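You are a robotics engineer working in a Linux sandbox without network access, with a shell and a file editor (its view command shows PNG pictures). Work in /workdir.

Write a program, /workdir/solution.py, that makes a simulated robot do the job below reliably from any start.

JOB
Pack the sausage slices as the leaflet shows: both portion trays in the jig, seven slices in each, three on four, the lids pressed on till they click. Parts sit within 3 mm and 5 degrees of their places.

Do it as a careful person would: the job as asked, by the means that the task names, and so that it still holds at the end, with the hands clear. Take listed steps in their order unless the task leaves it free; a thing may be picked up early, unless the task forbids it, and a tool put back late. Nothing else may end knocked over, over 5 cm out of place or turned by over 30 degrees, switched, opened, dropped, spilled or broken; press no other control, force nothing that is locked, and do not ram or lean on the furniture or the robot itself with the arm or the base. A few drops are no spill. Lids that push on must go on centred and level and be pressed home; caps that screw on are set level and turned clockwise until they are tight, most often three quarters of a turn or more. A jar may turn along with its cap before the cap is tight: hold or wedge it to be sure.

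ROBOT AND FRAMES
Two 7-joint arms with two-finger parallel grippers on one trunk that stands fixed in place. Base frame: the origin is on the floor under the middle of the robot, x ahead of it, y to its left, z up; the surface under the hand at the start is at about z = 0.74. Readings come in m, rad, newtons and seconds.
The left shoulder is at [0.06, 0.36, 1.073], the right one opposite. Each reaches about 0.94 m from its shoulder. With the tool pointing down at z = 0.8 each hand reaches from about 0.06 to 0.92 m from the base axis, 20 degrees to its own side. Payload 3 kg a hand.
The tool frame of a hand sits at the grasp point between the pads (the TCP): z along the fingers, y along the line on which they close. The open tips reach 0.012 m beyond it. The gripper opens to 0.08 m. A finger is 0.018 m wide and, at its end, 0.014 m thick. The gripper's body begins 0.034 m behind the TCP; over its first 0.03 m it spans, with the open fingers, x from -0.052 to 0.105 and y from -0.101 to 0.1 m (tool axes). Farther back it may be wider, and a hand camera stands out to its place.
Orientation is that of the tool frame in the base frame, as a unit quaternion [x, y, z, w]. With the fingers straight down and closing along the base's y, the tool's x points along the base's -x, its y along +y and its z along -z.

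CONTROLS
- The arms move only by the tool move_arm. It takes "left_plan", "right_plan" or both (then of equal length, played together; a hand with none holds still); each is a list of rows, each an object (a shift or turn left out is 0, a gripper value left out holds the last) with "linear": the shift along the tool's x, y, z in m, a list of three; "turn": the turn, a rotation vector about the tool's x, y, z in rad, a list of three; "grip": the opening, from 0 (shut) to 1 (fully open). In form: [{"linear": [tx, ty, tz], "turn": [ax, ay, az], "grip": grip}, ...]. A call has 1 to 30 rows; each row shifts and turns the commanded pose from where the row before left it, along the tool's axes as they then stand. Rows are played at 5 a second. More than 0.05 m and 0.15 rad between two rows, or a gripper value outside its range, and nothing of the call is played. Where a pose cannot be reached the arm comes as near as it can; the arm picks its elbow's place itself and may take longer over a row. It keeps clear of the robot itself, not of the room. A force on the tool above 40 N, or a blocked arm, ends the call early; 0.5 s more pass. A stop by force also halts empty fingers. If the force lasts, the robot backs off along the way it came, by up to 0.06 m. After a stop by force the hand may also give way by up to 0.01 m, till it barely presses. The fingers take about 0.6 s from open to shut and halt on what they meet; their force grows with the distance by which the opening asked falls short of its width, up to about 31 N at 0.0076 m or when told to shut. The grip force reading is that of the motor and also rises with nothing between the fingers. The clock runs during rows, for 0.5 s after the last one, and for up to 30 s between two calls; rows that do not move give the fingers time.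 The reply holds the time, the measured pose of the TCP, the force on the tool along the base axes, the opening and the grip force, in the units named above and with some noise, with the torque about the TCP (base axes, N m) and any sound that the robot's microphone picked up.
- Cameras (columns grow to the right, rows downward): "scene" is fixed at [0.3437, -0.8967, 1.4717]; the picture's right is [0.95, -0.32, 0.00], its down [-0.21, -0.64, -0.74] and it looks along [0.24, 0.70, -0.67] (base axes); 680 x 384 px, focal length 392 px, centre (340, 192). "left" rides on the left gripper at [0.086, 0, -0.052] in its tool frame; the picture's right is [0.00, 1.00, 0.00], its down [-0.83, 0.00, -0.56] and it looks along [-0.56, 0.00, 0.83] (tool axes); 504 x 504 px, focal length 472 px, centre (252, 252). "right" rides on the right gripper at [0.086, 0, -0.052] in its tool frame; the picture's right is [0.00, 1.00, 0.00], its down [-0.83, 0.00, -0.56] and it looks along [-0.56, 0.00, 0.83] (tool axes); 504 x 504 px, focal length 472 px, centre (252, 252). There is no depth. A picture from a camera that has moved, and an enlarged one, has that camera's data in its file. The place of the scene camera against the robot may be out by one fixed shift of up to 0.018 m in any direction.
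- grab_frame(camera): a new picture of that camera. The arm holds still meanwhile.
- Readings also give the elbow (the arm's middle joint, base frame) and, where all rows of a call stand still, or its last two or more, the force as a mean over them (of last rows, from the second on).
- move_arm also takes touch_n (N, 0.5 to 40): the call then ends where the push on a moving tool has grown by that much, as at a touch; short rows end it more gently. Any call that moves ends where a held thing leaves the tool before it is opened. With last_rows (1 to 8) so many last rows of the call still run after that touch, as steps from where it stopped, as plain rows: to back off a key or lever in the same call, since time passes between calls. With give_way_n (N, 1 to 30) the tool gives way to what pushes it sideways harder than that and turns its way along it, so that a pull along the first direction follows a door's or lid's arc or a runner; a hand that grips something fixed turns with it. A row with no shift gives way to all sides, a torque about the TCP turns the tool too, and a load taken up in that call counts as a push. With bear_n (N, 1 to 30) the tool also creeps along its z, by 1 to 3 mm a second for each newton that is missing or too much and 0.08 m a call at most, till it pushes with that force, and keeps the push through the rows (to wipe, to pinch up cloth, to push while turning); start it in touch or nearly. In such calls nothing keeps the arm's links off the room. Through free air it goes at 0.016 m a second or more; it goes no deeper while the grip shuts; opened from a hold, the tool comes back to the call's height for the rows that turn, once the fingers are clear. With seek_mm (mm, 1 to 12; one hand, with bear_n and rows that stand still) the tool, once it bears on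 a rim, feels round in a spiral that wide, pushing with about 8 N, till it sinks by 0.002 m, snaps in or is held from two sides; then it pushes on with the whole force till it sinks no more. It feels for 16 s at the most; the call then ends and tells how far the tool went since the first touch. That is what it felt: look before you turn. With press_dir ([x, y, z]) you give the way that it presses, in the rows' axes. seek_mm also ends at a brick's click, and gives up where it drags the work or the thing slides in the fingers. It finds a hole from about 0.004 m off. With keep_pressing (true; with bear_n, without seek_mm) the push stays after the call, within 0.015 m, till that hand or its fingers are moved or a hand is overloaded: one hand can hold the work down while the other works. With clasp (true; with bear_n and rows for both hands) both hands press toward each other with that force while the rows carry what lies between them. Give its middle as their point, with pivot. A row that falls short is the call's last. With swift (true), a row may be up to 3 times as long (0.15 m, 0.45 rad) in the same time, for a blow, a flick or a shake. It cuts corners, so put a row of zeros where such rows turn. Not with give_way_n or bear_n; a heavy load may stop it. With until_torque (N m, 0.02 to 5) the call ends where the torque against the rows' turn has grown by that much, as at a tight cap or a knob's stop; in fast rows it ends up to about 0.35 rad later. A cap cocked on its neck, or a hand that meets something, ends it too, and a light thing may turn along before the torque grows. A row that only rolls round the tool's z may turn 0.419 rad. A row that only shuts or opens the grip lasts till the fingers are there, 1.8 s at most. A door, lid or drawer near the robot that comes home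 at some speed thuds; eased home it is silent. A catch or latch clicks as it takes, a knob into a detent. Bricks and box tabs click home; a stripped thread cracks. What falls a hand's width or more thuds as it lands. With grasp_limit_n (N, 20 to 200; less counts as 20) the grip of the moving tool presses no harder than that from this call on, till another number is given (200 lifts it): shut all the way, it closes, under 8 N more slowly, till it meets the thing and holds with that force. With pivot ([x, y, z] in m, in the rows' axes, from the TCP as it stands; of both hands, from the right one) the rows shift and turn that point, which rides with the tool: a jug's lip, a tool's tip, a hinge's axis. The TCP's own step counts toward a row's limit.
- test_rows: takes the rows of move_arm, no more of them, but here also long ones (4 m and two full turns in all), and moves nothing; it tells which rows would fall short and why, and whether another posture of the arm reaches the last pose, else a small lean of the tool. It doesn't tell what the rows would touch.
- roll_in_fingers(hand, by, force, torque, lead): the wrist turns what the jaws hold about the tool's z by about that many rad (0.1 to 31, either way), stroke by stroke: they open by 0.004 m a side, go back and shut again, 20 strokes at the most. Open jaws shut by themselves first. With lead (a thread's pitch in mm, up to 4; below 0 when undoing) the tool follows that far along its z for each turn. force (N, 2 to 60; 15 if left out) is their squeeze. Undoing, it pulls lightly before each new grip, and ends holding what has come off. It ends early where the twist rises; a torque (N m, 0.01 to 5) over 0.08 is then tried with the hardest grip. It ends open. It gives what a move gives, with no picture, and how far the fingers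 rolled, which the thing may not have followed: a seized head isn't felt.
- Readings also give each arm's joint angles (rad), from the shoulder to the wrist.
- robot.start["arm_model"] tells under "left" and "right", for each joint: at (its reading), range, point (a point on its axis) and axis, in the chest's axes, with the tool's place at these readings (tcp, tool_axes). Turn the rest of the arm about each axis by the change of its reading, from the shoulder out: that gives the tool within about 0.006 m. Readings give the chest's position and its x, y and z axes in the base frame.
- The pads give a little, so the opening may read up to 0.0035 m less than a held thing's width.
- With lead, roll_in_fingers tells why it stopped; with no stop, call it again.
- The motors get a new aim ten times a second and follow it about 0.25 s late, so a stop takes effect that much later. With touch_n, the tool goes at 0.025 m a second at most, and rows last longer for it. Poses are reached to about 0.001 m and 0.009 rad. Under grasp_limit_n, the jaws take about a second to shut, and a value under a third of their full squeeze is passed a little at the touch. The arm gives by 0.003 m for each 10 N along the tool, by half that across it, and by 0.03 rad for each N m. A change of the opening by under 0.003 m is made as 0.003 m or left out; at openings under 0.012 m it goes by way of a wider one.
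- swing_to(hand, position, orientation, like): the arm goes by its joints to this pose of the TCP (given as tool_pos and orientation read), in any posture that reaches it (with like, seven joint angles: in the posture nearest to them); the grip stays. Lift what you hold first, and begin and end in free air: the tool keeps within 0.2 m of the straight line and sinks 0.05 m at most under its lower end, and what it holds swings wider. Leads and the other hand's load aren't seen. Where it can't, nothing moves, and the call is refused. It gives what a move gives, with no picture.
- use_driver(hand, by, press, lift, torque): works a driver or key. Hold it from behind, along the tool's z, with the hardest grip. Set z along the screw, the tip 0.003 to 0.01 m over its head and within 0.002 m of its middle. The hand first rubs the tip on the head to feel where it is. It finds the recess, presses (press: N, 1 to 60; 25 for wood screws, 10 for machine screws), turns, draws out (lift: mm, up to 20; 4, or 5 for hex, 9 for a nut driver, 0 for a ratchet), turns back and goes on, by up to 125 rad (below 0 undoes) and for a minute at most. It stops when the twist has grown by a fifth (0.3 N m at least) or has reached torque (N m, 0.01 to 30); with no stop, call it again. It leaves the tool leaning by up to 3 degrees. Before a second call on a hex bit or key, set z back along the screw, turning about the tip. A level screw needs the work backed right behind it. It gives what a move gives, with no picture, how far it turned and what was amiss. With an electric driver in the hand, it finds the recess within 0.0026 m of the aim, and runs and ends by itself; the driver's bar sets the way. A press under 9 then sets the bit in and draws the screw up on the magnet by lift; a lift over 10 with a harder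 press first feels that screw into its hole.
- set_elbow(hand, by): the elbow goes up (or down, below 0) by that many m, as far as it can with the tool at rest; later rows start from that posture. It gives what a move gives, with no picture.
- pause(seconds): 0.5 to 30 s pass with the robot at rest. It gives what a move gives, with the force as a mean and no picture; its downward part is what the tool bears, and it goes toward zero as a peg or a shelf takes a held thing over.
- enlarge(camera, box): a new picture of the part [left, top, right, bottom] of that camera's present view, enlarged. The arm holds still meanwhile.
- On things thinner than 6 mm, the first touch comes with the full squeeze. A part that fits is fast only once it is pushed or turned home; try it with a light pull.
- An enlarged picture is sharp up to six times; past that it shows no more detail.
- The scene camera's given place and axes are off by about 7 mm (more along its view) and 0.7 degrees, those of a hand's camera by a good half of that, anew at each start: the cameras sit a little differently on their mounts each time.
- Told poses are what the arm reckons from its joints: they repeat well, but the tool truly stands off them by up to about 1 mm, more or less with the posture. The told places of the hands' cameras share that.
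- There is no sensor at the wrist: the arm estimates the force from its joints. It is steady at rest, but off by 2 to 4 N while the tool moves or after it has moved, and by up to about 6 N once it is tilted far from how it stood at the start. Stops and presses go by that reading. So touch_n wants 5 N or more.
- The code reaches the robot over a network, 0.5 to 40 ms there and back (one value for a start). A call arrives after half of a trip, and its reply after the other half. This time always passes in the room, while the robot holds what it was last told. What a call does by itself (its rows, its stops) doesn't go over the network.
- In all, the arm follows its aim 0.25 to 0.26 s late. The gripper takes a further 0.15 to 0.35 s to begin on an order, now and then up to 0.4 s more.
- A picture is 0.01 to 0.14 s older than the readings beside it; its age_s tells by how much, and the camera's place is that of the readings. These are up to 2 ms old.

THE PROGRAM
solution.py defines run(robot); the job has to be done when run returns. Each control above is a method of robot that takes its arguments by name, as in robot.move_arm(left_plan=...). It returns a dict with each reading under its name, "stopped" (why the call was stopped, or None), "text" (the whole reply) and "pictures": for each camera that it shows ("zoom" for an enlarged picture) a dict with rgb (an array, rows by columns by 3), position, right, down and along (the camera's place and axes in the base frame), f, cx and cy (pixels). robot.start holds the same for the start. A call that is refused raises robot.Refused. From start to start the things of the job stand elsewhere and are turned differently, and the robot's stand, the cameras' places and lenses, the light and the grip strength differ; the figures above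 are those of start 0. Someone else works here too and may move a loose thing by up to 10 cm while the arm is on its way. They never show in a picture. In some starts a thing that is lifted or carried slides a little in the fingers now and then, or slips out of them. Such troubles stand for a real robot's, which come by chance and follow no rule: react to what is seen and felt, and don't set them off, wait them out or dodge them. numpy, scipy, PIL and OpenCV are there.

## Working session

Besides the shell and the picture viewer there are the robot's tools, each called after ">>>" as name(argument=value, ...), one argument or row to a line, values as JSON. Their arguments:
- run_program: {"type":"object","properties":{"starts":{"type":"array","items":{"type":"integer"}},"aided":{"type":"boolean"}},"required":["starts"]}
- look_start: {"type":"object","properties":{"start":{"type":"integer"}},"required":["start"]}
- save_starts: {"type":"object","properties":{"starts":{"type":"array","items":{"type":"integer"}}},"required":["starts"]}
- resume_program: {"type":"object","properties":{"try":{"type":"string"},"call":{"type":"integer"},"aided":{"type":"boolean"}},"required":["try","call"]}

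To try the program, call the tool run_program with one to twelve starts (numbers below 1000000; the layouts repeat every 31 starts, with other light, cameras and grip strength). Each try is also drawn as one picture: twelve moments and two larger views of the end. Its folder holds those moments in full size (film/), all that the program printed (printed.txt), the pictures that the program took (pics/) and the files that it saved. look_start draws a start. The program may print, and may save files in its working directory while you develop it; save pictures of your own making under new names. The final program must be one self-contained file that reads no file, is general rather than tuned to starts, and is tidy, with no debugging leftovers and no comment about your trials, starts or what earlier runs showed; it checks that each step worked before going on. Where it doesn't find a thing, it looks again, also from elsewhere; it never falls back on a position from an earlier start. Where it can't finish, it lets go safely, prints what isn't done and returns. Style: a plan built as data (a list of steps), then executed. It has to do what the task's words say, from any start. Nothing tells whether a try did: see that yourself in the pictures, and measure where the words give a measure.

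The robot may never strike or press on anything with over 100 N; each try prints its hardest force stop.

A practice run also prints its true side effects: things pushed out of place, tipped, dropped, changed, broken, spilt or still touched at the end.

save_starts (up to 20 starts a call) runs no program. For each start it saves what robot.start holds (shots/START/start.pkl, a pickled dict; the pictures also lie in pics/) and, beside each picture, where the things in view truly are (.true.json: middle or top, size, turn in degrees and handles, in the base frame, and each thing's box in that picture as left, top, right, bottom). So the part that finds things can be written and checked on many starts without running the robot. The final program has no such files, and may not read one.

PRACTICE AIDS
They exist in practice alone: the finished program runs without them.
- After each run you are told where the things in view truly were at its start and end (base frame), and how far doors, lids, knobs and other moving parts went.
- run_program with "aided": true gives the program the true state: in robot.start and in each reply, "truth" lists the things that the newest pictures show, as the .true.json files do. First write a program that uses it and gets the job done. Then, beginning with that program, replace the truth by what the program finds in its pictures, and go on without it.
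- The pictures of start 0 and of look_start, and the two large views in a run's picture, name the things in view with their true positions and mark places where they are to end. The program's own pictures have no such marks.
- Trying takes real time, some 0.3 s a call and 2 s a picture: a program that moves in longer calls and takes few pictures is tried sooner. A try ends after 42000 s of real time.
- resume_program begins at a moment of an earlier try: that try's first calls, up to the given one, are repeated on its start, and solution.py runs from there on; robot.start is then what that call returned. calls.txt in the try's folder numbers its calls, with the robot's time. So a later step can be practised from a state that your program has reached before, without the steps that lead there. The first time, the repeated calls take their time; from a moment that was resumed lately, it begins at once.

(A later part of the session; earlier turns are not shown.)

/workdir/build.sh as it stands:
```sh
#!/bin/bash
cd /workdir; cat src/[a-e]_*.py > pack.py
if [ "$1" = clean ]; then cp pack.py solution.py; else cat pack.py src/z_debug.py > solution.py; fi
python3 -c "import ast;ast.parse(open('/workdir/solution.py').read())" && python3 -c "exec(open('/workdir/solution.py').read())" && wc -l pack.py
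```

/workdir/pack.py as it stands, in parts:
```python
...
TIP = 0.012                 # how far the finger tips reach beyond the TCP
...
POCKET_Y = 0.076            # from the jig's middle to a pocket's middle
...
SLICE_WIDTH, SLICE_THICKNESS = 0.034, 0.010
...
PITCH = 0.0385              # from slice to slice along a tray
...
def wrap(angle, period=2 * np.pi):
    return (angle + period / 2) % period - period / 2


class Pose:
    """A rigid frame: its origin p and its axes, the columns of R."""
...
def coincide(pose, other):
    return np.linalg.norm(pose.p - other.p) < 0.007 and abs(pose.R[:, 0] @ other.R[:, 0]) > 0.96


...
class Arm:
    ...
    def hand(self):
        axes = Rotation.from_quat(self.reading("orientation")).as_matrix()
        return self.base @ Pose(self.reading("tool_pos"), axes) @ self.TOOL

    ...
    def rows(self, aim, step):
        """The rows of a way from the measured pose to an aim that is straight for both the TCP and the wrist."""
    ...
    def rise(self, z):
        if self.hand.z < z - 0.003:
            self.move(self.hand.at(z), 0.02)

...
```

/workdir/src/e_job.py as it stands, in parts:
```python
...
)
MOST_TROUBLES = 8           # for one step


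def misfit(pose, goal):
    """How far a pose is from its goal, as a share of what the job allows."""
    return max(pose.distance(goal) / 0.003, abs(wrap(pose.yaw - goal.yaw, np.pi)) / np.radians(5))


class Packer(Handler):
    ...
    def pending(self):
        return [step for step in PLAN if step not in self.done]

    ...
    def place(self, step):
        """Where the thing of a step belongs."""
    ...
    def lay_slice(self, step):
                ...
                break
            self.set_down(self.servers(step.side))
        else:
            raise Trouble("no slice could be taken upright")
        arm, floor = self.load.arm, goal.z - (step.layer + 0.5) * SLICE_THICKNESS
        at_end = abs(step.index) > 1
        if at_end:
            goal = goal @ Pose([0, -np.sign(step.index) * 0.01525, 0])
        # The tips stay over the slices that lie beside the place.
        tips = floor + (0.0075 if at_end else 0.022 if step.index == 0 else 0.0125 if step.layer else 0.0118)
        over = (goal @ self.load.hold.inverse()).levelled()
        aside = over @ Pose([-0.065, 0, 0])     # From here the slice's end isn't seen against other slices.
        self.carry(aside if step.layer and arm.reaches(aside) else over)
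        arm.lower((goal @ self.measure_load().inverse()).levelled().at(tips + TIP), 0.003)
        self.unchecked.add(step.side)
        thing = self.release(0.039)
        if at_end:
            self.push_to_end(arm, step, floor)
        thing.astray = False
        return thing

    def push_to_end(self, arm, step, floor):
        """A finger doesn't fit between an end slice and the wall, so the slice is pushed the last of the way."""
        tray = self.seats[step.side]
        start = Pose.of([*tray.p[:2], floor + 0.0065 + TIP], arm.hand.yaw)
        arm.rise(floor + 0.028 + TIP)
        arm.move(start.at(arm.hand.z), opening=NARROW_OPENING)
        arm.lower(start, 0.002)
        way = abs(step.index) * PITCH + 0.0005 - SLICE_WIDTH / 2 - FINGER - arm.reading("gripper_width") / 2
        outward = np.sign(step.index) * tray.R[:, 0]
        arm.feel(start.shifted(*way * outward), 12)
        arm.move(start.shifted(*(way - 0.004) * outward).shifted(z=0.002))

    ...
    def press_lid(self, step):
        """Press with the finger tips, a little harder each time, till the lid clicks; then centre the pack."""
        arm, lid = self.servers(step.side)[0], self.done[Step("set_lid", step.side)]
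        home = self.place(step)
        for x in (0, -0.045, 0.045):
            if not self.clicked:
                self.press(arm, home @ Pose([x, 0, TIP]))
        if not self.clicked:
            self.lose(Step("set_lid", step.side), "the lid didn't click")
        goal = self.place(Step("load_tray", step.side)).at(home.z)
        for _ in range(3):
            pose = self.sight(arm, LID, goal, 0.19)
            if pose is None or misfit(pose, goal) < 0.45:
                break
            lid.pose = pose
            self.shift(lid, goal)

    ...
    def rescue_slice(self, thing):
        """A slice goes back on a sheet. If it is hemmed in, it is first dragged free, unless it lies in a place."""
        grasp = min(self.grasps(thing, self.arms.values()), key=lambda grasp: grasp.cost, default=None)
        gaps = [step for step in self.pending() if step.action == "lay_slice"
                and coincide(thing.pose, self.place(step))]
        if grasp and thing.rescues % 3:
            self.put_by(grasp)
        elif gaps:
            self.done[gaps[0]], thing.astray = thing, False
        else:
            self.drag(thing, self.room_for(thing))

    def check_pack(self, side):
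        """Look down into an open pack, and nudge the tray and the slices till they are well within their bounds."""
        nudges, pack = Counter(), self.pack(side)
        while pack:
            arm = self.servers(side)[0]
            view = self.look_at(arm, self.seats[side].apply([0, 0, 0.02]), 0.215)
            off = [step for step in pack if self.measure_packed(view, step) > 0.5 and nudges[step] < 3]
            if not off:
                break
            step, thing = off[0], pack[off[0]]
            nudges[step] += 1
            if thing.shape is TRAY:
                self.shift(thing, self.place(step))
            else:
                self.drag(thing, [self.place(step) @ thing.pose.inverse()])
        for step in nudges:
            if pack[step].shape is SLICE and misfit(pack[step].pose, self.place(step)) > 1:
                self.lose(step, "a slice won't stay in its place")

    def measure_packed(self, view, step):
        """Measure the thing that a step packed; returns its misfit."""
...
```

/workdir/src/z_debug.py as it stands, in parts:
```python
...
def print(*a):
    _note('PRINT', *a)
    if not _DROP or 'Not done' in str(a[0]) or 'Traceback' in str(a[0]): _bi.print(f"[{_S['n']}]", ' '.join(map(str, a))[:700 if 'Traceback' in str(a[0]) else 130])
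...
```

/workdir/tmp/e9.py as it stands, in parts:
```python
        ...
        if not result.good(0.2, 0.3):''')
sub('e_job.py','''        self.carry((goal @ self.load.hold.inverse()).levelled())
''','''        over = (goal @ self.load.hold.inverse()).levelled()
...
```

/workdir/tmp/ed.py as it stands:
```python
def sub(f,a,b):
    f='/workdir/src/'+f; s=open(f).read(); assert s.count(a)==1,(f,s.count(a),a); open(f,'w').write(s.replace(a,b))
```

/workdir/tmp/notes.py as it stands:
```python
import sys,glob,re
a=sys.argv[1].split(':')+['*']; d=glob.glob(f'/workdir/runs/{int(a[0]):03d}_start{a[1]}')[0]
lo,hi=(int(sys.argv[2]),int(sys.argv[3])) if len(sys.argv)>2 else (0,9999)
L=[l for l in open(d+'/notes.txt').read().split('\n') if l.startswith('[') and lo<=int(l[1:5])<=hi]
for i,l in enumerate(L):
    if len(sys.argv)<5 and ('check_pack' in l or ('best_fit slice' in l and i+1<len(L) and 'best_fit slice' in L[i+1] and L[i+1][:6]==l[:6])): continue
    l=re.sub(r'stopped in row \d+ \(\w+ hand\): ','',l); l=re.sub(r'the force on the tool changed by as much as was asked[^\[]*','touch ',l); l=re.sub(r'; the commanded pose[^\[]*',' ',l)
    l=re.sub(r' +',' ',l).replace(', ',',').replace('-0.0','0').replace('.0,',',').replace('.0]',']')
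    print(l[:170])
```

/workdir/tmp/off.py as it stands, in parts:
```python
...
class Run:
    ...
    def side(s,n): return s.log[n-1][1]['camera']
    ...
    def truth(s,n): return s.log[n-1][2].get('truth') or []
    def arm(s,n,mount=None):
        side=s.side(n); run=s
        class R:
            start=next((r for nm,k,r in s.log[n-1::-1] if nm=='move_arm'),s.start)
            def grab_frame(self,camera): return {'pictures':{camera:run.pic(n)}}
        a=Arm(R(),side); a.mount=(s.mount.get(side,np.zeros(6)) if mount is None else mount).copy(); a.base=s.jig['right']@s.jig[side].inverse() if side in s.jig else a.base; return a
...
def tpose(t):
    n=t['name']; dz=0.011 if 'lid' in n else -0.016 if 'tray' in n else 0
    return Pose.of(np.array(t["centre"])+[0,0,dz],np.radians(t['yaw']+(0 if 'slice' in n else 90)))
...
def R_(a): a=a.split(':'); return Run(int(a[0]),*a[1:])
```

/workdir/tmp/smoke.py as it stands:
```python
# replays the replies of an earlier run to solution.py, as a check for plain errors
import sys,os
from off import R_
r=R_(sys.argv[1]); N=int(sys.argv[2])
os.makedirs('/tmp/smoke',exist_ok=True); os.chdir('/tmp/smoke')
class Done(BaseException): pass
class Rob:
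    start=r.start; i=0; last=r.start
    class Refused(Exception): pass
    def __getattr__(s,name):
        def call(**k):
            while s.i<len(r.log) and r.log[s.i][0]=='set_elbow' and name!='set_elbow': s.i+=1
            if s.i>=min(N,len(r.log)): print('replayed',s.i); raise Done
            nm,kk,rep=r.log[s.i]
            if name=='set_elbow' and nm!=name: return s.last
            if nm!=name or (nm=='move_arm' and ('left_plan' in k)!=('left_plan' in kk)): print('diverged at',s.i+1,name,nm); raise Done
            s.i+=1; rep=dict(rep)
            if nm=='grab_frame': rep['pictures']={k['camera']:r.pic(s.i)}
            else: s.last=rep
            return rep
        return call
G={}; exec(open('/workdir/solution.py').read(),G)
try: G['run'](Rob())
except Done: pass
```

```bash
cd /workdir/tmp; for s in 5 7 8; do echo == $s; python3 notes.py 24:$s 0 9999 | grep -E "PRINT|rescue|stray|elbow|DRAG|SHIFT|real|hardest|found" | cut -c1-130; done
```

```text
== 5
[ 77] found {'jig': 1,'tray': 2,'slice': 14,'lid': 2,'sheet': 2}
[ 102] SHIFT tray [-1.4,-0.8,0]
[ 123] PRINT load_tray left: the left arm was stopped: TEST DROP left the tool
[ 125] rescue tray
[ 135] stray tray 4s [659,82,755] [13,-4,8] ERR [-1.4,1.5,0.1] 0.3 tilt 9/8
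[ 147] rescue tray
[ 156] stray tray 4s [563,246,739] [41,0,0] ERR [-1.2,0.4,-0.7] 0.2 tilt 0/0
[ 167] PRINT load_tray left: the left arm was stopped: the held thing left the tool 
[ 169] rescue tray
[ 178] stray tray 4s [562,246,739] [41,0,0] ERR [-0.7,1,-0.8] 0.4 tilt 0/0
[ 211] elbow left [372,365,1168] 
[ 224] DRAG [571,-106,753] [0.8,1.9,0] 0.9
[ 231] SHIFT tray [2.2,-0.1,0]
[ 251] elbow left [368,286,1150] 
[ 280] DRAG [613,-107,753] [-0.3,2.5,0] 0.5
[ 307] DRAG [690,-106,753] [-0.5,1.4,0] 0.8
[ 330] elbow right [375,-338,1157] 
[ 371] DRAG [689,49,753] [0.5,-1.8,0] 3.2
[ 379] SHIFT tray [-1.3,1.3,0]
[ 422] PRINT lay_slice left 0 0.5: the right arm was stopped: the held thing left the tool 
[ 424] rescue slice
[ 434] stray slice 7s [673,-22,780] [-77,0,0] ERR [-0.1,0.5,-0.6] -0.1 tilt 0/0
[ 442] elbow right [303,-206,1229] 
[ 451] SHIFT tray [-1.7,1.1,0]
[ 471] elbow right [375,-377,1157] 
[ 497] DRAG [592,-107,763] [-1.2,2.5,0] 0.8
[ 504] SHIFT tray [2.1,0.2,0]
[ 589] elbow right [260,-188,1265] 
[ 591] elbow left [-22,411,1385] 
[ 600] PRINT lay_slice left 1 -1: the left arm was stopped: TEST DROP left the tool
[ 602] rescue slice
[ 612] stray slice 8s [816,271,748] [176,0,0] ERR [-1.9,1,-0.7] 0.4 tilt 0/0
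[ 637] elbow left [367,312,1172] 
[ 676] DRAG [592,46,763] [-0.6,1.4,0] 0.4
[ 708] elbow left [368,313,1171] 
[ 717] DRAG [631,46,763] [-0.2,2.3,0] 1.3
[ 726] elbow right [-20,-372,1389] 
[ 731] PRINT set_lid right: a lid is no longer where it was seen
[ 731] rescue lid
[ 740] stray lid 3s [614,-437,760] [-46,0,0] 
[ 748] stray lid 4s [614,-438,760] [-46,0,0] 
[ 785] SHIFT lid [-1.5,-0.9,0]
[ 799] elbow right [358,-298,1191] 
[ 835] SHIFT lid [-0.9,-1.6,0]
[ 847] real 1394 s drops 2
== 7
[ 6] elbow right [337,-310,1238] 
[ 45] elbow left [285,226,1268] 
[ 79] found {'jig': 1,'tray': 2,'slice': 14,'lid': 2,'sheet': 2}
[ 91] elbow right [268,-398,1322] 
[ 116] PRINT load_tray left: the left arm was stopped: TEST DROP left the tool
[ 118] rescue tray
[ 127] stray tray 4s [624,-36,756] [-1,0,0] ERR [-0.9,1.2,-0.7] 0.1 tilt 0/0
[ 136] rescue tray
[ 145] stray tray 4s [572,118,739] [9,0,0] ERR [0.1,0.6,-1.4] -0.4 tilt 0/0
[ 206] elbow right [366,-273,1148] 
[ 208] PRINT lay_slice right 0 1.5: the right arm was stopped: TEST DROP left the tool
[ 210] rescue slice
[ 219] stray slice 8s [674,-201,756] [-88,1,-19] ERR [-1.3,0.6,-0.4] 0.2 tilt 19/13
[ 219] DRAG [674,-201,756] [19.3,5.2,0] 0
[ 224] rescue slice
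[ 233] stray slice 8s [691,-198,753] [-90,0,0] ERR [-0.5,0.1,-0.1] -0.2 tilt 0/0
[ 237] DRAG [692,-197,753] [-2.7,-5.9,0] 0.4
[ 255] elbow right [377,-338,1148] 
[ 305] DRAG [572,-52,753] [-0.3,-0.6,0] -2.7
[ 337] SHIFT tray [-1,1.2,0]
[ 358] elbow left [360,264,1158] 
[ 366] DRAG [687,-53,753] [1.2,0.7,0] 2.5
[ 373] elbow left [335,221,1181] 
[ 386] PRINT lay_slice left 0 0.5: the left arm was stopped: TEST DROP left the tool
[ 388] rescue slice
[ 397] stray slice 7s [655,-26,768] [-97,25,-4] ERR [-1.3,1.2,-0.9] -0.3 tilt 26/24
[ 462] PRINT lay_slice right 1 -1: the right arm was stopped: TEST DROP left the tool
[ 464] rescue slice
[ 473] stray slice 8s [589,-198,763] [-73,0,0] ERR [-0.5,1.1,-1.1] -0.1 tilt 0/0
[ 482] elbow right [248,-231,1306] 
[ 488] elbow right [367,-370,1183] 
[ 544] elbow left [-23,407,1385] 
[ 578] DRAG [591,-203,763] [1.5,-0.3,0] 0.3
[ 596] PRINT lay_slice left 1 -1: the left arm was stopped: TEST DROP left the tool
[ 598] rescue slice
[ 608] stray slice 8s [790,281,748] [5,0,0] ERR [-0.8,0.4,-0.7] -0.3 tilt 0/0
[ 637] DRAG [589,-53,763] [2.5,0.4,0] 0.6
[ 687] elbow right [370,-266,1117] 
[ 718] DRAG [629,-51,763] [1.5,-0.3,0] -0.3
[ 736] PRINT set_lid right: the right arm was stopped: TEST DROP left the tool
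[ 738] rescue lid
[ 747] stray lid 3s [579,-351,762] [17,0,2] 
[ 755] stray lid 3s [579,-350,762] [17,0,2] 
[ 803] PRINT set_lid left: the left arm was stopped: TEST DROP left the tool
[ 805] rescue lid
[ 814] stray lid 5s [629,-33,794] [-3,0,0] 
[ 826] rescue lid
[ 835] stray lid 5s [542,316,761] [-62,0,0] 
[ 878] real 1564 s drops 7
== 8
[ 44] elbow left [259,237,1301] 
[ 78] found {'jig': 1,'tray': 2,'slice': 14,'lid': 2,'sheet': 2}
[ 89] PRINT load_tray right: the right arm was stopped: TEST DROP left the tool
[ 91] rescue tray
[ 100] stray tray 4s [576,-205,750] [1,5,0] ERR [0.2,-0.5,-1.1] -0.1 tilt 5/5
[ 134] PRINT load_tray left: the left arm was stopped: TEST DROP left the tool
[ 136] rescue tray
[ 146] stray tray 4s [581,5,756] [-1,0,14] ERR [0.6,0.7,-0.5] 0.5 tilt 14/12
[ 190] SHIFT tray [1.3,-0.7,0]
[ 210] elbow right [344,-340,1233] 
[ 211] PRINT lay_slice right 0 1.5: the right arm was stopped: TEST DROP left the tool
[ 213] rescue slice
[ 222] stray slice 8s [651,-239,781] [-110,0,0] ERR [0.3,0.1,-0.3] -0.1 tilt 0/0
[ 261] SHIFT tray [-0.9,-1.4,0]
[ 271] DRAG [640,-205,753] [-0.4,0.8,0] 2.8
[ 305] elbow right [346,-368,1231] 
[ 312] DRAG [601,-202,753] [0,-1.9,0] 0.8
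[ 342] SHIFT tray [0.9,-1.4,0]
[ 352] DRAG [523,-55,753] [0.1,0.9,0] -3.0
[ 384] DRAG [639,-55,753] [0.3,1.9,0] 2.0
[ 401] elbow left [350,255,1181] 
[ 428] DRAG [601,-55,753] [-0.4,1.7,0] 0.6
[ 446] PRINT lay_slice right 1 -1: the right arm was stopped: TEST DROP left the tool
[ 448] rescue slice
[ 457] stray slice 8s [579,-250,777] [-101,-21,4] ERR [0.5,-0.7,-0.7] -0.3 tilt 22/18
[ 465] elbow right [239,-236,1316] 
[ 473] elbow right [335,-286,1233] 
[ 475] SHIFT tray [-1.6,0.4,0]
[ 524] DRAG [619,-202,763] [0.5,-1.7,0] 0.1
[ 540] PRINT lay_slice right 1 0: the right arm was stopped: TEST DROP left the tool
[ 542] rescue slice
[ 551] stray slice 8s [727,-561,748] [-4,0,0] ERR [0,0.1,-1] -0.1 tilt 0/0
[ 578] DRAG [583,-203,763] [-1.8,-0.8,0] 1.4
[ 606] DRAG [542,-55,763] [0.2,1.9,0] -0.2
[ 640] elbow left [351,224,1129] 
[ 641] PRINT lay_slice left 1 0: the left arm was stopped: TEST DROP left the tool
[ 643] rescue slice
[ 652] stray slice 8s [775,197,748] [174,0,0] ERR [-1.8,0.5,-1.2] 0.3 tilt 0/0
[ 685] DRAG [580,-54,763] [0.5,1.9,0] -0.1
[ 695] elbow right [-29,-410,1383] 
[ 706] PRINT set_lid right: the right arm was stopped: TEST DROP left the tool
[ 708] rescue lid
[ 717] stray lid 3s [577,-233,795] [3,0,0] 
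[ 727] rescue lid
[ 736] stray lid 4s [531,-599,760] [54,0,0] 
[ 738] DRAG [541,-52,763] [1.1,-1.1,0] -0.8
[ 780] SHIFT lid [-1.8,-0.7,0]
[ 792] elbow left [-12,374,1391] 
[ 803] PRINT set_lid left: the left arm was stopped: TEST DROP left the tool
[ 805] rescue lid
[ 814] stray lid 4s [565,-6,794] [-4,-2,-7] 
[ 827] rescue lid
[ 836] stray lid 5s [437,327,760] [-39,0,0] 
[ 876] real 1462 s drops 8
```

```bash
cd /workdir/tmp && python3 notes.py 24:6 55 9999 | cut -c1-150
```

```text
[ 78] measure sheet moved [0.7,0.4,0] -0.4 seen 0.20 sup 0.93 
[ 78] measure sheet moved [-1,-0.2,0] -0.7 seen 0.21 sup 0.86 
[ 78] found {'jig': 1,'tray': 2,'slice': 14,'lid': 2,'sheet': 2}
[ 78] load_tray right
[ 80] measure tray moved [1.2,-0.8,0] -0.2 seen 1.00 sup 1.00 ERR [-0.6,0,-0.1] 0.2 tilt 0/0
[ 83] measure tray moved [2.5,-1.5,0] -0.1 seen 0.34 sup 0.87 ERR [1.9,-1.5,-0.1] 0.0 tilt 0/0
[ 83] grasp right [566,-298,766] [2,0,0] open 0.028 hold [0,-55,-26]
[ 86] pinch 0.0031 20.0
[ 90] right STOP touch [580.7,-150.4,769.8] [0.7,-1.4,0.6] 0.0031
[ 96] right STOP touch [599.1,-205.2,759.7] [1.4,-0.6,-0.6] 0.015
[ 99] measure tray moved [0.9,1.2,0] 0.2 seen 1.00 sup 0.94 ERR [0.2,-0.3,-0.1] 0.3 tilt 0/0
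[ 99] SHIFT tray [-0.9,-1.2,0]
[ 101] grasp right [582,-260,770] [0,0,0] open 0.028 hold [0,55,-26]
[ 105] pinch 0.0031 20.3
[ 110] measure tray moved [0,1.3,0] 0.0 seen 1.00 sup 0.98 ERR [0.3,-0.2,-0.1] 0.2 tilt 0/0
[ 110] load_tray left
[ 113] measure tray moved [0.6,-2.7,0] 0.1 seen 1.00 sup 0.87 ERR [-2.1,-1.4,-0.1] 0.3 tilt 0/0
[ 116] measure tray moved [3.3,0.7,0] 0 seen 0.33 sup 0.79 ERR [1.2,-0.7,-0.1] 0.2 tilt 0/0
[ 116] grasp left [419,119,766] [18,0,0] open 0.028 hold [0,-56,-26]
[ 119] pinch 0.0031 19.8
[ 121] left STOP TEST DROP left the tool [580.4,0.2,819.3] [1.4,-0.9,0.4] 0.0169
[ 121] PRINT load_tray left: the left arm was stopped: TEST DROP left the tool
[ 123] rescue tray
[ 132] stray tray 4s [554,-22,752] [8,6,3] ERR [-1.3,-0.6,-1] 0.2 tilt 6/6
[ 134] grasp left [549,32,781] [8,6,3] open 0.028 hold [0,-56,-26]
[ 137] pinch 0.0031 20.0
[ 137] set_down
[ 142] rescue tray
[ 151] stray tray 4s [436,67,738] [18,0,0] ERR [-1.8,-1.2,-1.7] 0.2 tilt 0/0
[ 154] measure tray moved [0.1,1.1,0] 0.0 seen 1.00 sup 1.00 ERR [0.4,-0.4,-0.1] 0.2 tilt 0/0
[ 154] load_tray left
[ 157] measure tray moved [-0.5,-0.2,0] 0.0 seen 1.00 sup 0.81 ERR [-2.3,-1.4,-1.7] 0.2 tilt 0/0
[ 160] measure tray moved [0.3,-0.2,0] 0 seen 0.26 sup 1.00 ERR [-2.1,-1.6,-1.7] 0.2 tilt 0/0
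[ 160] grasp left [418,119,764] [18,0,0] open 0.028 hold [0,-55,-26]
[ 165] pinch 0.0031 19.9
[ 169] left STOP touch [581.2,1.3,769.6] [0.6,0.5,2.5] 0.0031
[ 175] left STOP touch [599.3,-54.1,761] [-1.6,1.4,2.8] 0.015
[ 178] measure tray moved [1.1,-0.6,0] -0.3 seen 1.00 sup 0.85 ERR [-1,-0.1,-0.1] -0.1 tilt 0/0
[ 178] lay_slice right 0 -1.5
[ 181] measure slice moved [1.9,-0.9,0] 0.1 seen 1.00 sup 1.00 ERR [0.5,-1.3,-0.1] -0.2 tilt 0/0
[ 183] measure slice moved [0,-0.1,0] 0.0 seen 1.00 sup 1.00 ERR [0.6,-1.3,-0.1] -0.2 tilt 0/0
[ 183] grasp right [764,-329,758] [179,0,0] open 0.046 hold [0,0,-9]
[ 188] pinch 0.0306 14.6
[ 190] right STOP TEST DROP left the tool [536.6,-204.3,800.2] [0.6,0.4,-1] 0.0447
[ 190] PRINT lay_slice right 0 -1.5: the right arm was stopped: TEST DROP left the tool
[ 192] rescue slice
[ 201] stray slice 7s [550,-208,756] [-85,1,-16] ERR [-1.1,-0.1,-0.4] 0.4 tilt 16/11
[ 201] DRAG [550,-208,756] [17.3,10,0] 0
[ 205] right STOP touch [552.3,-208.1,774.2] [-0.8,0.1,0.6] 0.015
[ 206] right STOP touch [566.7,-199,769.9] [0.3,-1.3,0.4] 0.015
[ 206] rescue slice
[ 215] stray slice 7s [561,-205,753] [-90,0,0] ERR [-0.6,-0.8,-0.3] 0.4 tilt 0/0
[ 217] measure tray moved [0.6,-1.1,0] -0.3 seen 1.00 sup 1.00 ERR [-1.5,-0.6,-0.1] -0.1 tilt 0/0
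[ 219] measure tray moved [-0.1,0.4,0] -0.1 seen 1.00 sup 0.94 ERR [-1.8,-1.1,-0.1] 0.1 tilt 0/0
[ 219] best_fit slice moved [-0.1,0.3,0] 0.0 seen 1.00 sup 0.91 ERR [-1.2,-0.8,-0.1] 0.1 tilt 0/0
[ 219] lay_slice right 0 -1.5
[ 221] measure slice moved [1.1,-0.7,0] -0.1 seen 1.00 sup 1.00 ERR [-1.3,-1,-0.1] 0 tilt 0/0
[ 223] measure slice moved [-0.1,0.2,0] 0 seen 1.00 sup 1.00 ERR [-1.5,-0.8,-0.1] -0.1 tilt 0/0
[ 223] grasp right [762,-268,758] [3,0,0] open 0.046 hold [0,0,-9]
[ 226] pinch 0.0306 14.8
[ 228] right STOP TEST DROP left the tool [539.3,-204.6,802] [0.7,0,-1.5] 0.0447
[ 228] PRINT lay_slice right 0 -1.5: the right arm was stopped: TEST DROP left the tool
[ 230] rescue slice
[ 239] stray slice 8s [567,-212,763] [-102,0,0] ERR [-1.1,-0.6,-0.7] 0.0 tilt 0/0
[ 241] grasp right [567,-212,772] [78,0,0] open 0.046 hold [0,0,-9]
[ 245] pinch 0.0306 15.1
[ 245] set_down
[ 254] measure tray moved [1.9,-0.5,0] -0.1 seen 1.00 sup 0.86 ERR [-0.2,0,-0.1] 0.0 tilt 0/0
[ 254] SHIFT tray [-1.9,0.5,0]
[ 256] grasp right [582,-110,770] [0,0,0] open 0.028 hold [0,55,-26]
[ 261] pinch 0.0031 20.6
[ 266] measure tray moved [0.6,0.8,0] 0.2 seen 1.00 sup 0.95 ERR [0.4,-0.7,-0.1] 0.4 tilt 0/0
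[ 268] measure tray moved [1.6,1.1,0] 0.1 seen 1.00 sup 0.88 ERR [-0.1,-0.4,-0.1] 0.2 tilt 0/0
[ 268] best_fit slice moved [-0.6,0.2,0] -0.6 seen 1.00 sup 0.95 ERR [0.1,-0.3,-0.1] -0.4 tilt 0/0
[ 268] SHIFT tray [-1.6,-1.1,0]
[ 270] grasp right [582,-260,771] [0,0,0] open 0.028 hold [0,55,-27]
[ 273] pinch 0.0024 21.3
[ 278] measure tray moved [-0.2,1.3,0] 0.1 seen 1.00 sup 0.98 ERR [0,-0.2,-0.1] 0.2 tilt 0/0
[ 278] best_fit slice moved [-0.6,0.1,0] -0.6 seen 1.00 sup 0.96 ERR [0.1,-0.1,-0.1] -0.4 tilt 0/0
[ 278] lay_slice right 0 -1.5
[ 280] measure slice moved [-1.2,0.5,0] 0.0 seen 1.00 sup 1.00 ERR [-1.1,-0.6,-0.1] -0.2 tilt 0/0
[ 282] measure slice moved [0,-0.1,0] 0 seen 1.00 sup 1.00 ERR [-1.1,-0.8,-0.1] -0.2 tilt 0/0
[ 282] grasp right [760,-328,758] [-1,0,0] open 0.046 hold [0,0,-9]
[ 285] pinch 0.0306 14.6
[ 287] in hand
[ 288] best_fit slice moved [-0.2,1.5,0] -0.6 seen 0.38 sup 0.84 ERR [-0.2,-0.8,-0.6] -0.4 tilt 0/0
[ 290] right STOP touch [537.9,-205.8,772.2] [-1,0.6,0.5] 0.0306
[ 291] right STOP touch [537.6,-206.3,771.7] [0.2,-0.4,1.8] 0.0306
[ 291] PRINT lay_slice right 0 -1.5: the right hand met something on its way down
[ 292] set_down
[ 296] lay_slice right 0 -1.5
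[ 299] measure slice moved [-2.5,0.2,0] 0.4 seen 1.00 sup 1.00 ERR [-1,-0.7,-0.1] -0.2 tilt 0/0
[ 301] measure slice moved [-0.3,0.1,0] 0.0 seen 1.00 sup 1.00 ERR [-1.2,-0.7,-0.1] -0.2 tilt 0/0
[ 301] grasp right [759,-329,758] [-1,0,0] open 0.046 hold [0,0,-9]
[ 306] pinch 0.0308 14.0
[ 308] in hand
[ 309] best_fit slice moved [-0.5,1.2,0] 0.5 seen 0.39 sup 0.91 ERR [-0.6,-0.6,-0.1] 0.6 tilt 0/0
[ 311] right STOP touch [538.3,-204.7,771.8] [-0.8,0.7,0.7] 0.0306
[ 312] right STOP touch [538.3,-204.7,771.4] [0.1,-0.3,3.3] 0.0306
[ 312] PRINT lay_slice right 0 -1.5: the right hand met something on its way down
[ 313] set_down
[ 318] lay_slice right 0 -1.5
[ 321] measure slice moved [0.9,0.4,0] -0.7 seen 1.00 sup 1.00 ERR [0.3,-1.3,-0.1] 0.1 tilt 0/0
[ 323] measure slice moved [0.1,-0.1,0] 0 seen 1.00 sup 1.00 ERR [0.4,-1.4,-0.1] 0.1 tilt 0/0
[ 323] grasp right [762,-327,758] [178,0,0] open 0.046 hold [0,0,-9]
[ 326] pinch 0.0308 13.7
[ 328] elbow right [349,-391,1221] 
[ 329] in hand
[ 330] best_fit slice moved [-0.4,0.7,0] -0.7 seen 0.38 sup 0.81 ERR [0.2,-1.7,-0.8] -1.2 tilt 0/0
[ 331] right STOP touch [537.6,-205.4,771.2] [0,-0.3,-0.3] 0.0308
[ 332] right STOP touch [537.1,-204.5,770.7] [0.4,0.4,0.9] 0.0308
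[ 332] PRINT lay_slice right 0 -1.5: the right hand met something on its way down
[ 333] set_down
[ 338] lay_slice right 0 -1.5
[ 341] measure slice moved [0.6,0.3,0] 0.6 seen 1.00 sup 1.00 ERR [0.5,-1.3,-0.1] 0.1 tilt 0/0
[ 343] measure slice moved [0.2,-0.2,0] 0.0 seen 1.00 sup 1.00 ERR [0.7,-1.5,-0.1] 0.1 tilt 0/0
[ 343] grasp right [762,-327,758] [179,0,0] open 0.046 hold [0,0,-9]
[ 346] pinch 0.0306 14.8
[ 348] in hand
[ 349] best_fit slice moved [0.1,0.1,0] 1.1 seen 0.40 sup 0.80 ERR [-0.7,-1.7,0.2] 0.4 tilt 1/0
[ 352] right STOP touch [537.8,-204,771.7] [0.5,0.1,0.1] 0.0306
[ 353] right STOP touch [537.8,-203.8,771.3] [0.3,1.3,2.1] 0.0306
[ 353] PRINT lay_slice right 0 -1.5: the right hand met something on its way down
[ 353] give_up
[ 354] right STOP touch [537.8,-204.1,771] [-0.3,-0.4,2.2] 0.0306
[ 357] PRINT Not done: lay_slice right 0 -1.5; lay_slice right 0 1.5; lay_slice right 0 0.5; lay_slice left 0 -1.5; lay_slice left 0 1.5; lay_slice le
[ 357] real 623 s drops 3
```

```bash
cd /workdir/tmp && python3 - <<'E'
from ed import sub
sub('e_job.py','''        gaps = [step for step in self.pending() if step.action == "lay_slice"
                and coincide(thing.pose, self.place(step))]
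''','''        gaps = [step for step in self.pending() if step.action == "lay_slice" and step.layer == self.pending()[0].layer
                and coincide(thing.pose, self.place(step))]
''')
sub('e_job.py','''        # The tips stay over the slices that lie beside the place.
        tips = floor + (0.0075 if at_end else 0.022 if step.index == 0 else 0.0125 if step.layer else 0.0118)
''','''        beside = any(step._replace(index=index) in self.done
                     for index in ((-0.5, 0.5) if at_end else (step.index - 1, step.index + 1)))
        # The tips stay over the slices beside the place, else over the lower layer or the ribs of the tray's floor.
        tips = floor + step.layer * SLICE_THICKNESS + (0.012 if beside else 0.0025 if step.layer else 0.0075)
''')
sub('e_job.py','''            self.push_to_end(arm, step, floor)''','''            self.push_to_end(arm, step, tips - 0.001)''')
sub('e_job.py','''    def push_to_end(self, arm, step, floor):''','''    def push_to_end(self, arm, step, tips):''')
sub('e_job.py','''floor + 0.0065 + TIP], arm.hand.yaw)
        arm.rise(floor + 0.028 + TIP)''','''tips + TIP], arm.hand.yaw)
        arm.rise(start.z + 0.022)''')
E
python3 - <<'E'
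from off import *
r=R_('24:5')
for n in range(len(r.log),0,-1):
    if r.truth(n): print(n,len(r.truth(n)),r.truth(n)[:2]); break
E
ls ../runs/024_start5 ../runs/024_start5/film; cat ../runs/024_start5/printed.txt | head
```

```text
847 16 [{'name': 'portion tray', 'centre': [0.631, 0.048, 0.76], 'size': [0.114, 0.16, 0.032], 'yaw': -90.0, 'tilt': 0, 'foot_top_z': [0.744, 0.776]}, {'name': 'frozen sausage slice', 'centre': [0.591, -0.106, 0.764], 'size': [0.096, 0.034, 0.01], 'yaw': -90.0, 'tilt': 0, 'foot_top_z': [0.758, 0.769]}]
../runs/024_start5:
calls.txt
film
film.png
log.pkl
notes.txt
pics
printed.txt
solution.py
strays.pkl

../runs/024_start5/film:
00_0s.png
01_47s.png
02_101s.png
03_162s.png
04_233s.png
05_359s.png
06_498s.png
07_765s.png
08_892s.png
09_1046s.png
10_1290s.png
11_1460s.png
```

```bash
cd /workdir/tmp && cat > fin.py <<'E'
# final errors (mm) from the last truth seen of each run
from off import *
def final(run):
    r=R_(run); names=Counter(); jig=None
    for nm,k,rep in r.log:
        for t in rep.get('truth') or []:
            names[t['name']]+=1
            if 'jig' in t['name']: jig=t
    T=next(r.truth(n) for n in range(len(r.log),0,-1) if sum('slice' in t['name'] for t in r.truth(n))==14)
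    J=r.jig['right']; o=f"{run} jig est {np.round(J.p*1000,1)} {np.degrees(J.yaw):.2f} true {jig and (jig['centre'],jig['yaw'])}"
    for sg in (-1,1):
        seat=J@Pose([0,sg*POCKET_Y,0]); tr=min((t for t in T if t['name']=='portion tray'),key=lambda t:np.linalg.norm(np.array(t['centre'])-seat.p)); tp=tpose(tr)
        S=[t for t in T if 'slice' in t['name'] and np.linalg.norm(np.array(t['centre'])-tp.p)<0.08]
        E=[]
        for t in sorted(S,key=lambda t:t['centre'][0]):
            d=np.array(t['centre'])[:2]-tp.p[:2]; d[0]-=np.round(d[0]/(PITCH/2))*PITCH/2; E.append(d*1000)
        E=np.array(E); te=(tp.p-seat.p)[:2]*1000
        o+=f"\n   tray {np.round(te,1)} rel x {np.round(E[:,0],1)} y {np.round(E[:,1],0)} max rel {np.hypot(*E.T).max():.1f} abs {np.hypot(*(E+te).T).max():.1f}"
    return o,names
for run in sys.argv[1:]:
    try: o,names=final(run); print(o)
    except Exception as e: print(run,repr(e))
print(list(names))
E
python3 fin.py 24:5 24:7 24:8 13:1 13:3 12:0
```

```text
24:5 jig est [630.4 -28.5 744.4] 0.31 true None
   tray [-0.8 -0.5] rel x [ 1.7 -0.5  1.2  0.  -0.2  0.5  1.2] y [ 0. -1. -1.  0. -2. -2. -2.] max rel 2.4 abs 2.7
   tray [1.  0.5] rel x [-0.3  0.5  0.2 -1.  -0.2 -0.5 -0.8] y [ 0. -1.  0.  0.  0.  1. -1.] max rel 1.3 abs 1.6
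24:7 jig est [ 630.7 -128.4  744.2] 0.05 true None
   tray [0.2 0.3] rel x [ 1.7  0.5  0.2  0.  -0.2 -0.5  0.2] y [-1.  0. -1. -1.  1.  0. -1.] max rel 2.0 abs 2.1
   tray [ 0.3 -0.6] rel x [ 1.7  0.5  0.2  0.  -0.2 -0.5 -0.8] y [1. 1. 0. 0. 1. 1. 1.] max rel 2.0 abs 2.1
24:8 jig est [ 581.1 -129.   744.4] 0.08 true None
   tray [-0.2 -0. ] rel x [-0.2 -0.5 -0.7  0.  -0.2 -0.5 -0.7] y [1. 1. 0. 0. 0. 0. 0.] max rel 1.1 abs 1.2
   tray [0. 1.] rel x [ 0.8 -0.5  0.3  0.   0.8 -0.5 -0.7] y [-1. -1. -1.  0. -1. -1.  0.] max rel 1.3 abs 1.2
13:1 jig est [ 630.5 -128.3  744.4] 0.21 true None
   tray [ 0.2 -0.7] rel x [-0.3 -0.5  0.2  0.   0.8 -0.5 -0.8] y [ 0.  0.  0.  1. -1.  1. -1.] max rel 1.3 abs 2.0
   tray [-0.2  0.3] rel x [-0.3  0.5  1.2  0.   0.8  0.5  0.2] y [ 0.  0.  1. -1. -1.  0. -1.] max rel 1.6 abs 1.7
13:3 jig est [ 580.2 -128.8  744.3] 0.40 true None
   tray [0.3 0.8] rel x [ 0.8  1.5  1.2  1.  -0.2  1.5  2.3] y [-2. -1. -1.  0.  1.  0. -1.] max rel 2.5 abs 2.5
   tray [ 2.3 -0.2] rel x [-1.2 -0.5  0.2  0.  -0.2 -0.5 -0.7] y [ 0.  0.  0. -1.  0.  0.  0.] max rel 1.2 abs 2.6
12:0 jig est [581.  -79.2 744.4] 0.18 true None
   tray [-0.2  0.2] rel x [0.8 0.5 1.2 0.  0.8 0.5 1.3] y [ 0.  1.  1.  1.  0. -3. -1.] max rel 3.0 abs 2.8
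   tray [1.2 0.2] rel x [-0.2 -0.5 -0.7  0.  -1.2 -1.5 -1.7] y [ 2.  2.  1.  2. -1.  1.  1.] max rel 2.1 abs 2.5
['portion tray', 'frozen sausage slice']
```

```bash
cd /workdir/tmp && cat > bias.py <<'E'
from off import *
import re
for run in sys.argv[1:]:
    r=R_(run); rows=[]; tr=None; chk=False
    for l in r.notes:
        m=re.match(r'\[ *(\d+)\] +(measure tray|best_fit slice) moved \[(.*?)\] (\S+) seen (\S+) sup (\S+) ERR \[(.*?)\] (\S+)',l)
        if 'check_pack' in l: chk=True
        if any(w in l for w in ('lay_slice','load_tray','set_lid','rescue')): chk=False
        if not m or not chk: continue
        n=int(m[1]); mv=np.array(eval('['+m[3]+']'))[:2]; e=np.array(eval('['+m[7]+']'))[:2]
        if 'tray' in m[2]: tr=(n,e)
        elif tr and tr[0]==n: rows.append([n,r.side(n)=='left',*tr[1],*e,*mv])
    A=np.array(rows)
    for h in (0,1):
        B=A[A[:,1]==h]
        if len(B): print(run,'rl'[h],len(B),'tray',B[:,2:4].mean(0).round(1),B[:,2:4].std(0).round(1),'slice',B[:,4:6].mean(0).round(1),B[:,4:6].std(0).round(1),'diff',(B[:,4:6]-B[:,2:4]).mean(0).round(1),(B[:,4:6]-B[:,2:4]).std(0).round(1))
E
python3 bias.py 24:5 24:7 24:8 21:5 21:6 20:5 20:6
```

```text
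24:5 r 40 tray [-0.3  0.1] [0.5 0.6] slice [-0.2 -0. ] [0.6 0.6] diff [ 0.  -0.1] [0.4 0.6]
24:5 l 31 tray [-0.8  0.7] [0.4 0.5] slice [-0.8  0.6] [0.6 0.6] diff [-0.  -0.1] [0.3 0.5]
24:7 r 50 tray [-0.5  0.6] [0.5 0.5] slice [-0.6  0.5] [0.6 0.5] diff [-0.1 -0. ] [0.4 0.4]
24:7 l 24 tray [-0.6  0.7] [0.3 0.4] slice [-0.6  0.1] [0.5 0.4] diff [-0.1 -0.6] [0.5 0.4]
24:8 r 57 tray [0.4 0.2] [0.5 0.6] slice [ 0.1 -0.1] [0.6 0.6] diff [-0.3 -0.3] [0.4 0.4]
24:8 l 32 tray [-0.3 -0.1] [0.3 0.5] slice [-0.3 -0.4] [0.4 0.5] diff [-0.  -0.3] [0.4 0.6]
21:5 l 11 tray [-0.9  0.3] [0.6 0.2] slice [-0.5  0. ] [0.5 0.5] diff [ 0.4 -0.3] [0.3 0.4]
21:6 r 64 tray [-0.2 -0.7] [0.7 0.6] slice [-0.3 -0.5] [0.8 0.7] diff [-0.1  0.2] [0.4 0.4]
21:6 l 25 tray [-1.1 -0.8] [0.3 0.5] slice [-1.4 -0.9] [0.4 0.5] diff [-0.2 -0.2] [0.5 0.6]
20:5 r 35 tray [-0.2  0.3] [0.7 0.3] slice [-0.1 -0. ] [0.7 0.6] diff [ 0.  -0.3] [0.5 0.5]
20:5 l 15 tray [-0.9  0.1] [0.6 0.1] slice [-1.1 -0. ] [0.5 0.5] diff [-0.1 -0.2] [0.5 0.4]
20:6 r 31 tray [-0.2 -0.6] [0.6 0.8] slice [-0.1 -0.6] [0.8 0.9] diff [ 0. -0.] [0.5 0.4]
20:6 l 41 tray [-2.3 -0.3] [1.2 0.3] slice [-1.1 -0.7] [0.5 0.5] diff [ 1.2 -0.4] [1.4 0.4]
```

```bash
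cd /workdir/tmp && cat > track.py <<'E'
from off import *
r=R_(sys.argv[1]); sg=int(sys.argv[2]); seat=r.jig['right']@Pose([0,sg*POCKET_Y,0]); last=None
for n in range(80,len(r.log)+1):
    T=r.truth(n); tr=[t for t in T if t['name']=='portion tray' and np.linalg.norm(np.array(t['centre'])[:2]-seat.p[:2])<0.01]
    if not tr: continue
    c=np.array(tr[0]['centre']); S=sorted((t for t in T if 'slice' in t['name'] and np.linalg.norm(np.array(t['centre'])-c)<0.07 and t['centre'][2]<0.768),key=lambda t:t['centre'][0])
    s=f"tray {np.round((c-seat.p)[:2]*1000,1)} {tr[0]['yaw']%180-90:.0f} | "+' '.join(f"{round((t['centre'][0]-seat.p[0])/0.01925):+d}:({wrap(t['centre'][0]-seat.p[0],0.01925)*1000:.0f},{(t['centre'][1]-seat.p[1])*1000:.0f})" for t in S)
    if s!=last: print(n,s); last=s
E
python3 track.py 24:5 -1; python3 track.py 12:0 -1 | tail -12
```

```text
88 tray [ 0.2 -0.5] 0 | 
89 tray [0.2 1.5] 1 | 
90 tray [0.2 1.5] 0 | 
91 tray [ 0.2 -0.5] 1 | 
92 tray [0.2 0.5] 1 | 
93 tray [0.2 0.5] 0 | 
99 tray [1.2 0.5] 0 | 
108 tray [-0.8  0.5] 0 | 
215 tray [-0.8  0.5] 0 | -2:(-3,-1)
216 tray [-0.8 -0.5] 0 | -2:(-7,-1)
217 tray [-0.8  0.5] 0 | -2:(-9,-1)
218 tray [-0.8  0.5] 0 | -3:(9,-0)
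220 tray [-0.8  0.5] 0 | -3:(-1,-1)
228 tray [-0.8  0.5] 0 | -3:(-0,1)
229 tray [-0.8  0.5] 0 | -3:(-1,2)
236 tray [-0.8 -0.5] 0 | -3:(-0,1)
238 tray [ 1.2 -0.5] 0 | -3:(1,1)
255 tray [ 1.2 -0.5] 0 | -3:(1,1) +2:(5,-2)
256 tray [ 1.2 -1.5] 0 | -3:(3,-0) +2:(8,-2)
257 tray [ 1.2 -1.5] 0 | -3:(2,-0) +2:(9,-2)
258 tray [ 1.2 -1.5] 0 | -3:(2,-0) +3:(-9,-2)
260 tray [ 1.2 -1.5] 0 | -3:(2,-0) +3:(1,-2)
276 tray [ 1.2 -1.5] 0 | -3:(2,-0) -1:(1,-3) +3:(1,-2)
283 tray [ 1.2 -1.5] 0 | -3:(3,-0) -1:(2,-3) +3:(1,-2)
284 tray [ 1.2 -0.5] 0 | -3:(2,-0) -1:(1,-1) +3:(1,-2)
285 tray [ 1.2 -0.5] 0 | -3:(3,-0) -1:(1,-0) +3:(1,-2)
303 tray [ 1.2 -0.5] 0 | -3:(3,-0) -1:(1,-0) +1:(-0,-0) +3:(1,-2)
305 tray [ 1.2 -0.5] 0 | -3:(2,-0) -1:(1,-0) +1:(-0,-0) +3:(1,-2)
313 tray [ 1.2 -0.5] 0 | -3:(3,-0) -1:(1,-0) +1:(-0,-0) +3:(2,-1)
314 tray [ 1.2 -0.5] 0 | -3:(2,-0) -1:(1,-0) +1:(-0,-0) +3:(1,-0)
315 tray [ 1.2 -0.5] 0 | -3:(2,-0) -1:(1,-0) +1:(-0,-0) +3:(1,-1)
455 tray [ 1.2 -1.5] 0 | -3:(3,-0) -1:(1,-1) +1:(2,-2) +3:(1,-2)
457 tray [-0.8 -0.5] 0 | -3:(1,1) -1:(-1,-0) +1:(-0,-1) +3:(-1,-1)
493 tray [-0.8 -0.5] 0 | -3:(1,1) -2:(1,-2) -1:(-1,-0) +1:(-0,-1) +3:(-1,-1)
500 tray [-0.8 -0.5] 0 | -3:(1,1) -2:(1,-3) -1:(-1,-0) +1:(-0,-1) +3:(-1,-1)
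501 tray [-0.8 -0.5] 0 | -3:(1,1) -2:(-1,-0) -1:(-1,-0) +1:(-0,-1) +3:(-1,-1)
511 tray [ 1.2 -0.5] 0 | -3:(3,-0) -2:(1,-0) -1:(1,-0) +1:(2,-1) +3:(1,-1)
512 tray [ 1.2 -0.5] 0 | -3:(3,1) -2:(1,-0) -1:(1,-0) +1:(2,-1) +3:(1,-1)
544 tray [ 1.2 -0.5] 0 | -3:(3,1) -2:(1,-0) -1:(1,-0) +1:(2,-1) +2:(1,-1) +3:(1,-1)
546 tray [ 1.2 -0.5] 0 | -3:(3,1) -2:(1,-0) -1:(1,-0) +1:(1,-2) +2:(1,-2) +3:(1,-1)
547 tray [ 1.2 -0.5] 0 | -3:(3,1) -2:(1,-0) -1:(1,-0) +1:(1,-1) +2:(1,-1) +3:(1,-1)
585 tray [ 1.2 -0.5] 0 | -3:(3,1) -2:(1,-0) -1:(1,-0) +0:(1,1) +1:(1,-1) +2:(1,-1) +3:(1,-1)
765 tray [1.2 0.5] 0 | -3:(3,1) -2:(1,-0) -1:(1,-0) +0:(1,1) +1:(1,-1) +2:(1,-1) +3:(1,-1)
794 tray [-0.8 -0.5] 0 | -3:(1,-0) -2:(-1,-1) -1:(0,-1) +0:(-1,-0) +1:(-1,-2) +2:(-0,-2) +3:(0,-2)
363 tray [0.8 0.2] 0 | -3:(3,0) -2:(0,0) -1:(0,1) +1:(1,0) +2:(0,-4) +3:(1,-2)
364 tray [0.8 0.2] 0 | -3:(3,0) -2:(0,0) -1:(0,1) +1:(1,0) +2:(0,-3) +3:(1,-2)
381 tray [0.8 0.2] 0 | -3:(3,0) -2:(0,0) -1:(0,1) +0:(1,-2) +1:(1,0) +2:(0,-3) +3:(1,-2)
388 tray [0.8 0.2] 0 | -3:(3,0) -2:(0,0) -1:(0,1) +0:(-0,0) +1:(1,0) +2:(0,-3) +3:(1,-2)
499 tray [-0.2  0.2] 0 | -3:(1,0) -2:(-1,0) -1:(0,1) +0:(-0,0) +1:(1,0) +2:(-1,-3) +3:(1,-2)
505 tray [-0.2  0.2] 0 | -3:(1,0) -2:(-1,0) -1:(0,1) +0:(-0,0) +1:(1,0) +2:(0,-3) +3:(1,-2)
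506 tray [-0.2  0.2] 0 | -3:(1,0) -2:(-1,0) -1:(0,1) +0:(-0,0) +1:(1,0) +2:(0,-3) +3:(1,-1)
507 tray [-0.2  0.2] 0 | -3:(1,0) -2:(-1,0) -1:(1,1) +0:(-0,1) +1:(1,0) +2:(0,-3) +3:(1,-1)
508 tray [0.8 0.2] 0 | -3:(1,0) -2:(0,1) -1:(1,1) +0:(-0,1) +1:(1,0) +2:(0,-3) +3:(1,-1)
510 tray [0.8 0.2] 0 | -3:(2,0) -2:(0,1) -1:(1,1) +0:(1,1) +1:(2,1) +2:(0,-3) +3:(2,-1)
514 tray [0.8 0.2] 0 | -3:(2,0) -2:(0,1) -1:(1,2) +0:(1,1) +1:(2,1) +2:(0,-3) +3:(2,-1)
515 tray [-0.2  0.2] 0 | -3:(1,0) -2:(0,1) -1:(1,1) +0:(-0,1) +1:(1,0) +2:(0,-3) +3:(1,-1)
```

```bash
cd /workdir/tmp && python3 - <<'E'
from ed import sub
sub('e_job.py','self.measure_packed(view, step) > 0.5 and','self.measure_packed(view, step) > GOOD_FIT and')
sub('e_job.py','misfit(pose, goal) < 0.45:','misfit(pose, goal) < GOOD_FIT:')
sub('e_job.py','''MOST_TROUBLES = 8           # for one step
''','''MOST_TROUBLES = 8           # for one step
GOOD_FIT = 0.4              # a thing is nudged if it is off by more than this share of what the job allows
''')
E
cd /workdir && ./build.sh && cd tmp && python3 smoke.py 24:6 290; tail -3 /tmp/smoke/notes.txt | cut -c1-150; grep -h "measure tray" ../runs/024*/notes.txt | awk '{for(i=1;i<=NF;i++) if($i=="sup") print $(i+1)}' | sort -n | head -12 | tr '\n' ' '
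```

```text
1288 pack.py
diverged at 112 move_arm move_arm
[ 110]     measure tray moved [0.0, 1.3, 0.0] 0.0 seen 1.00 sup 0.98 ERR [0.3, -0.2, -0.1] 0.2 tilt 0/0
[ 110]     SHIFT tray [-0.0, -1.3, -0.0]
[ 112] real 20 s drops 0
0.75 0.79 0.80 0.81 0.81 0.83 0.83 0.84 0.84 0.84 0.85 0.85 
```

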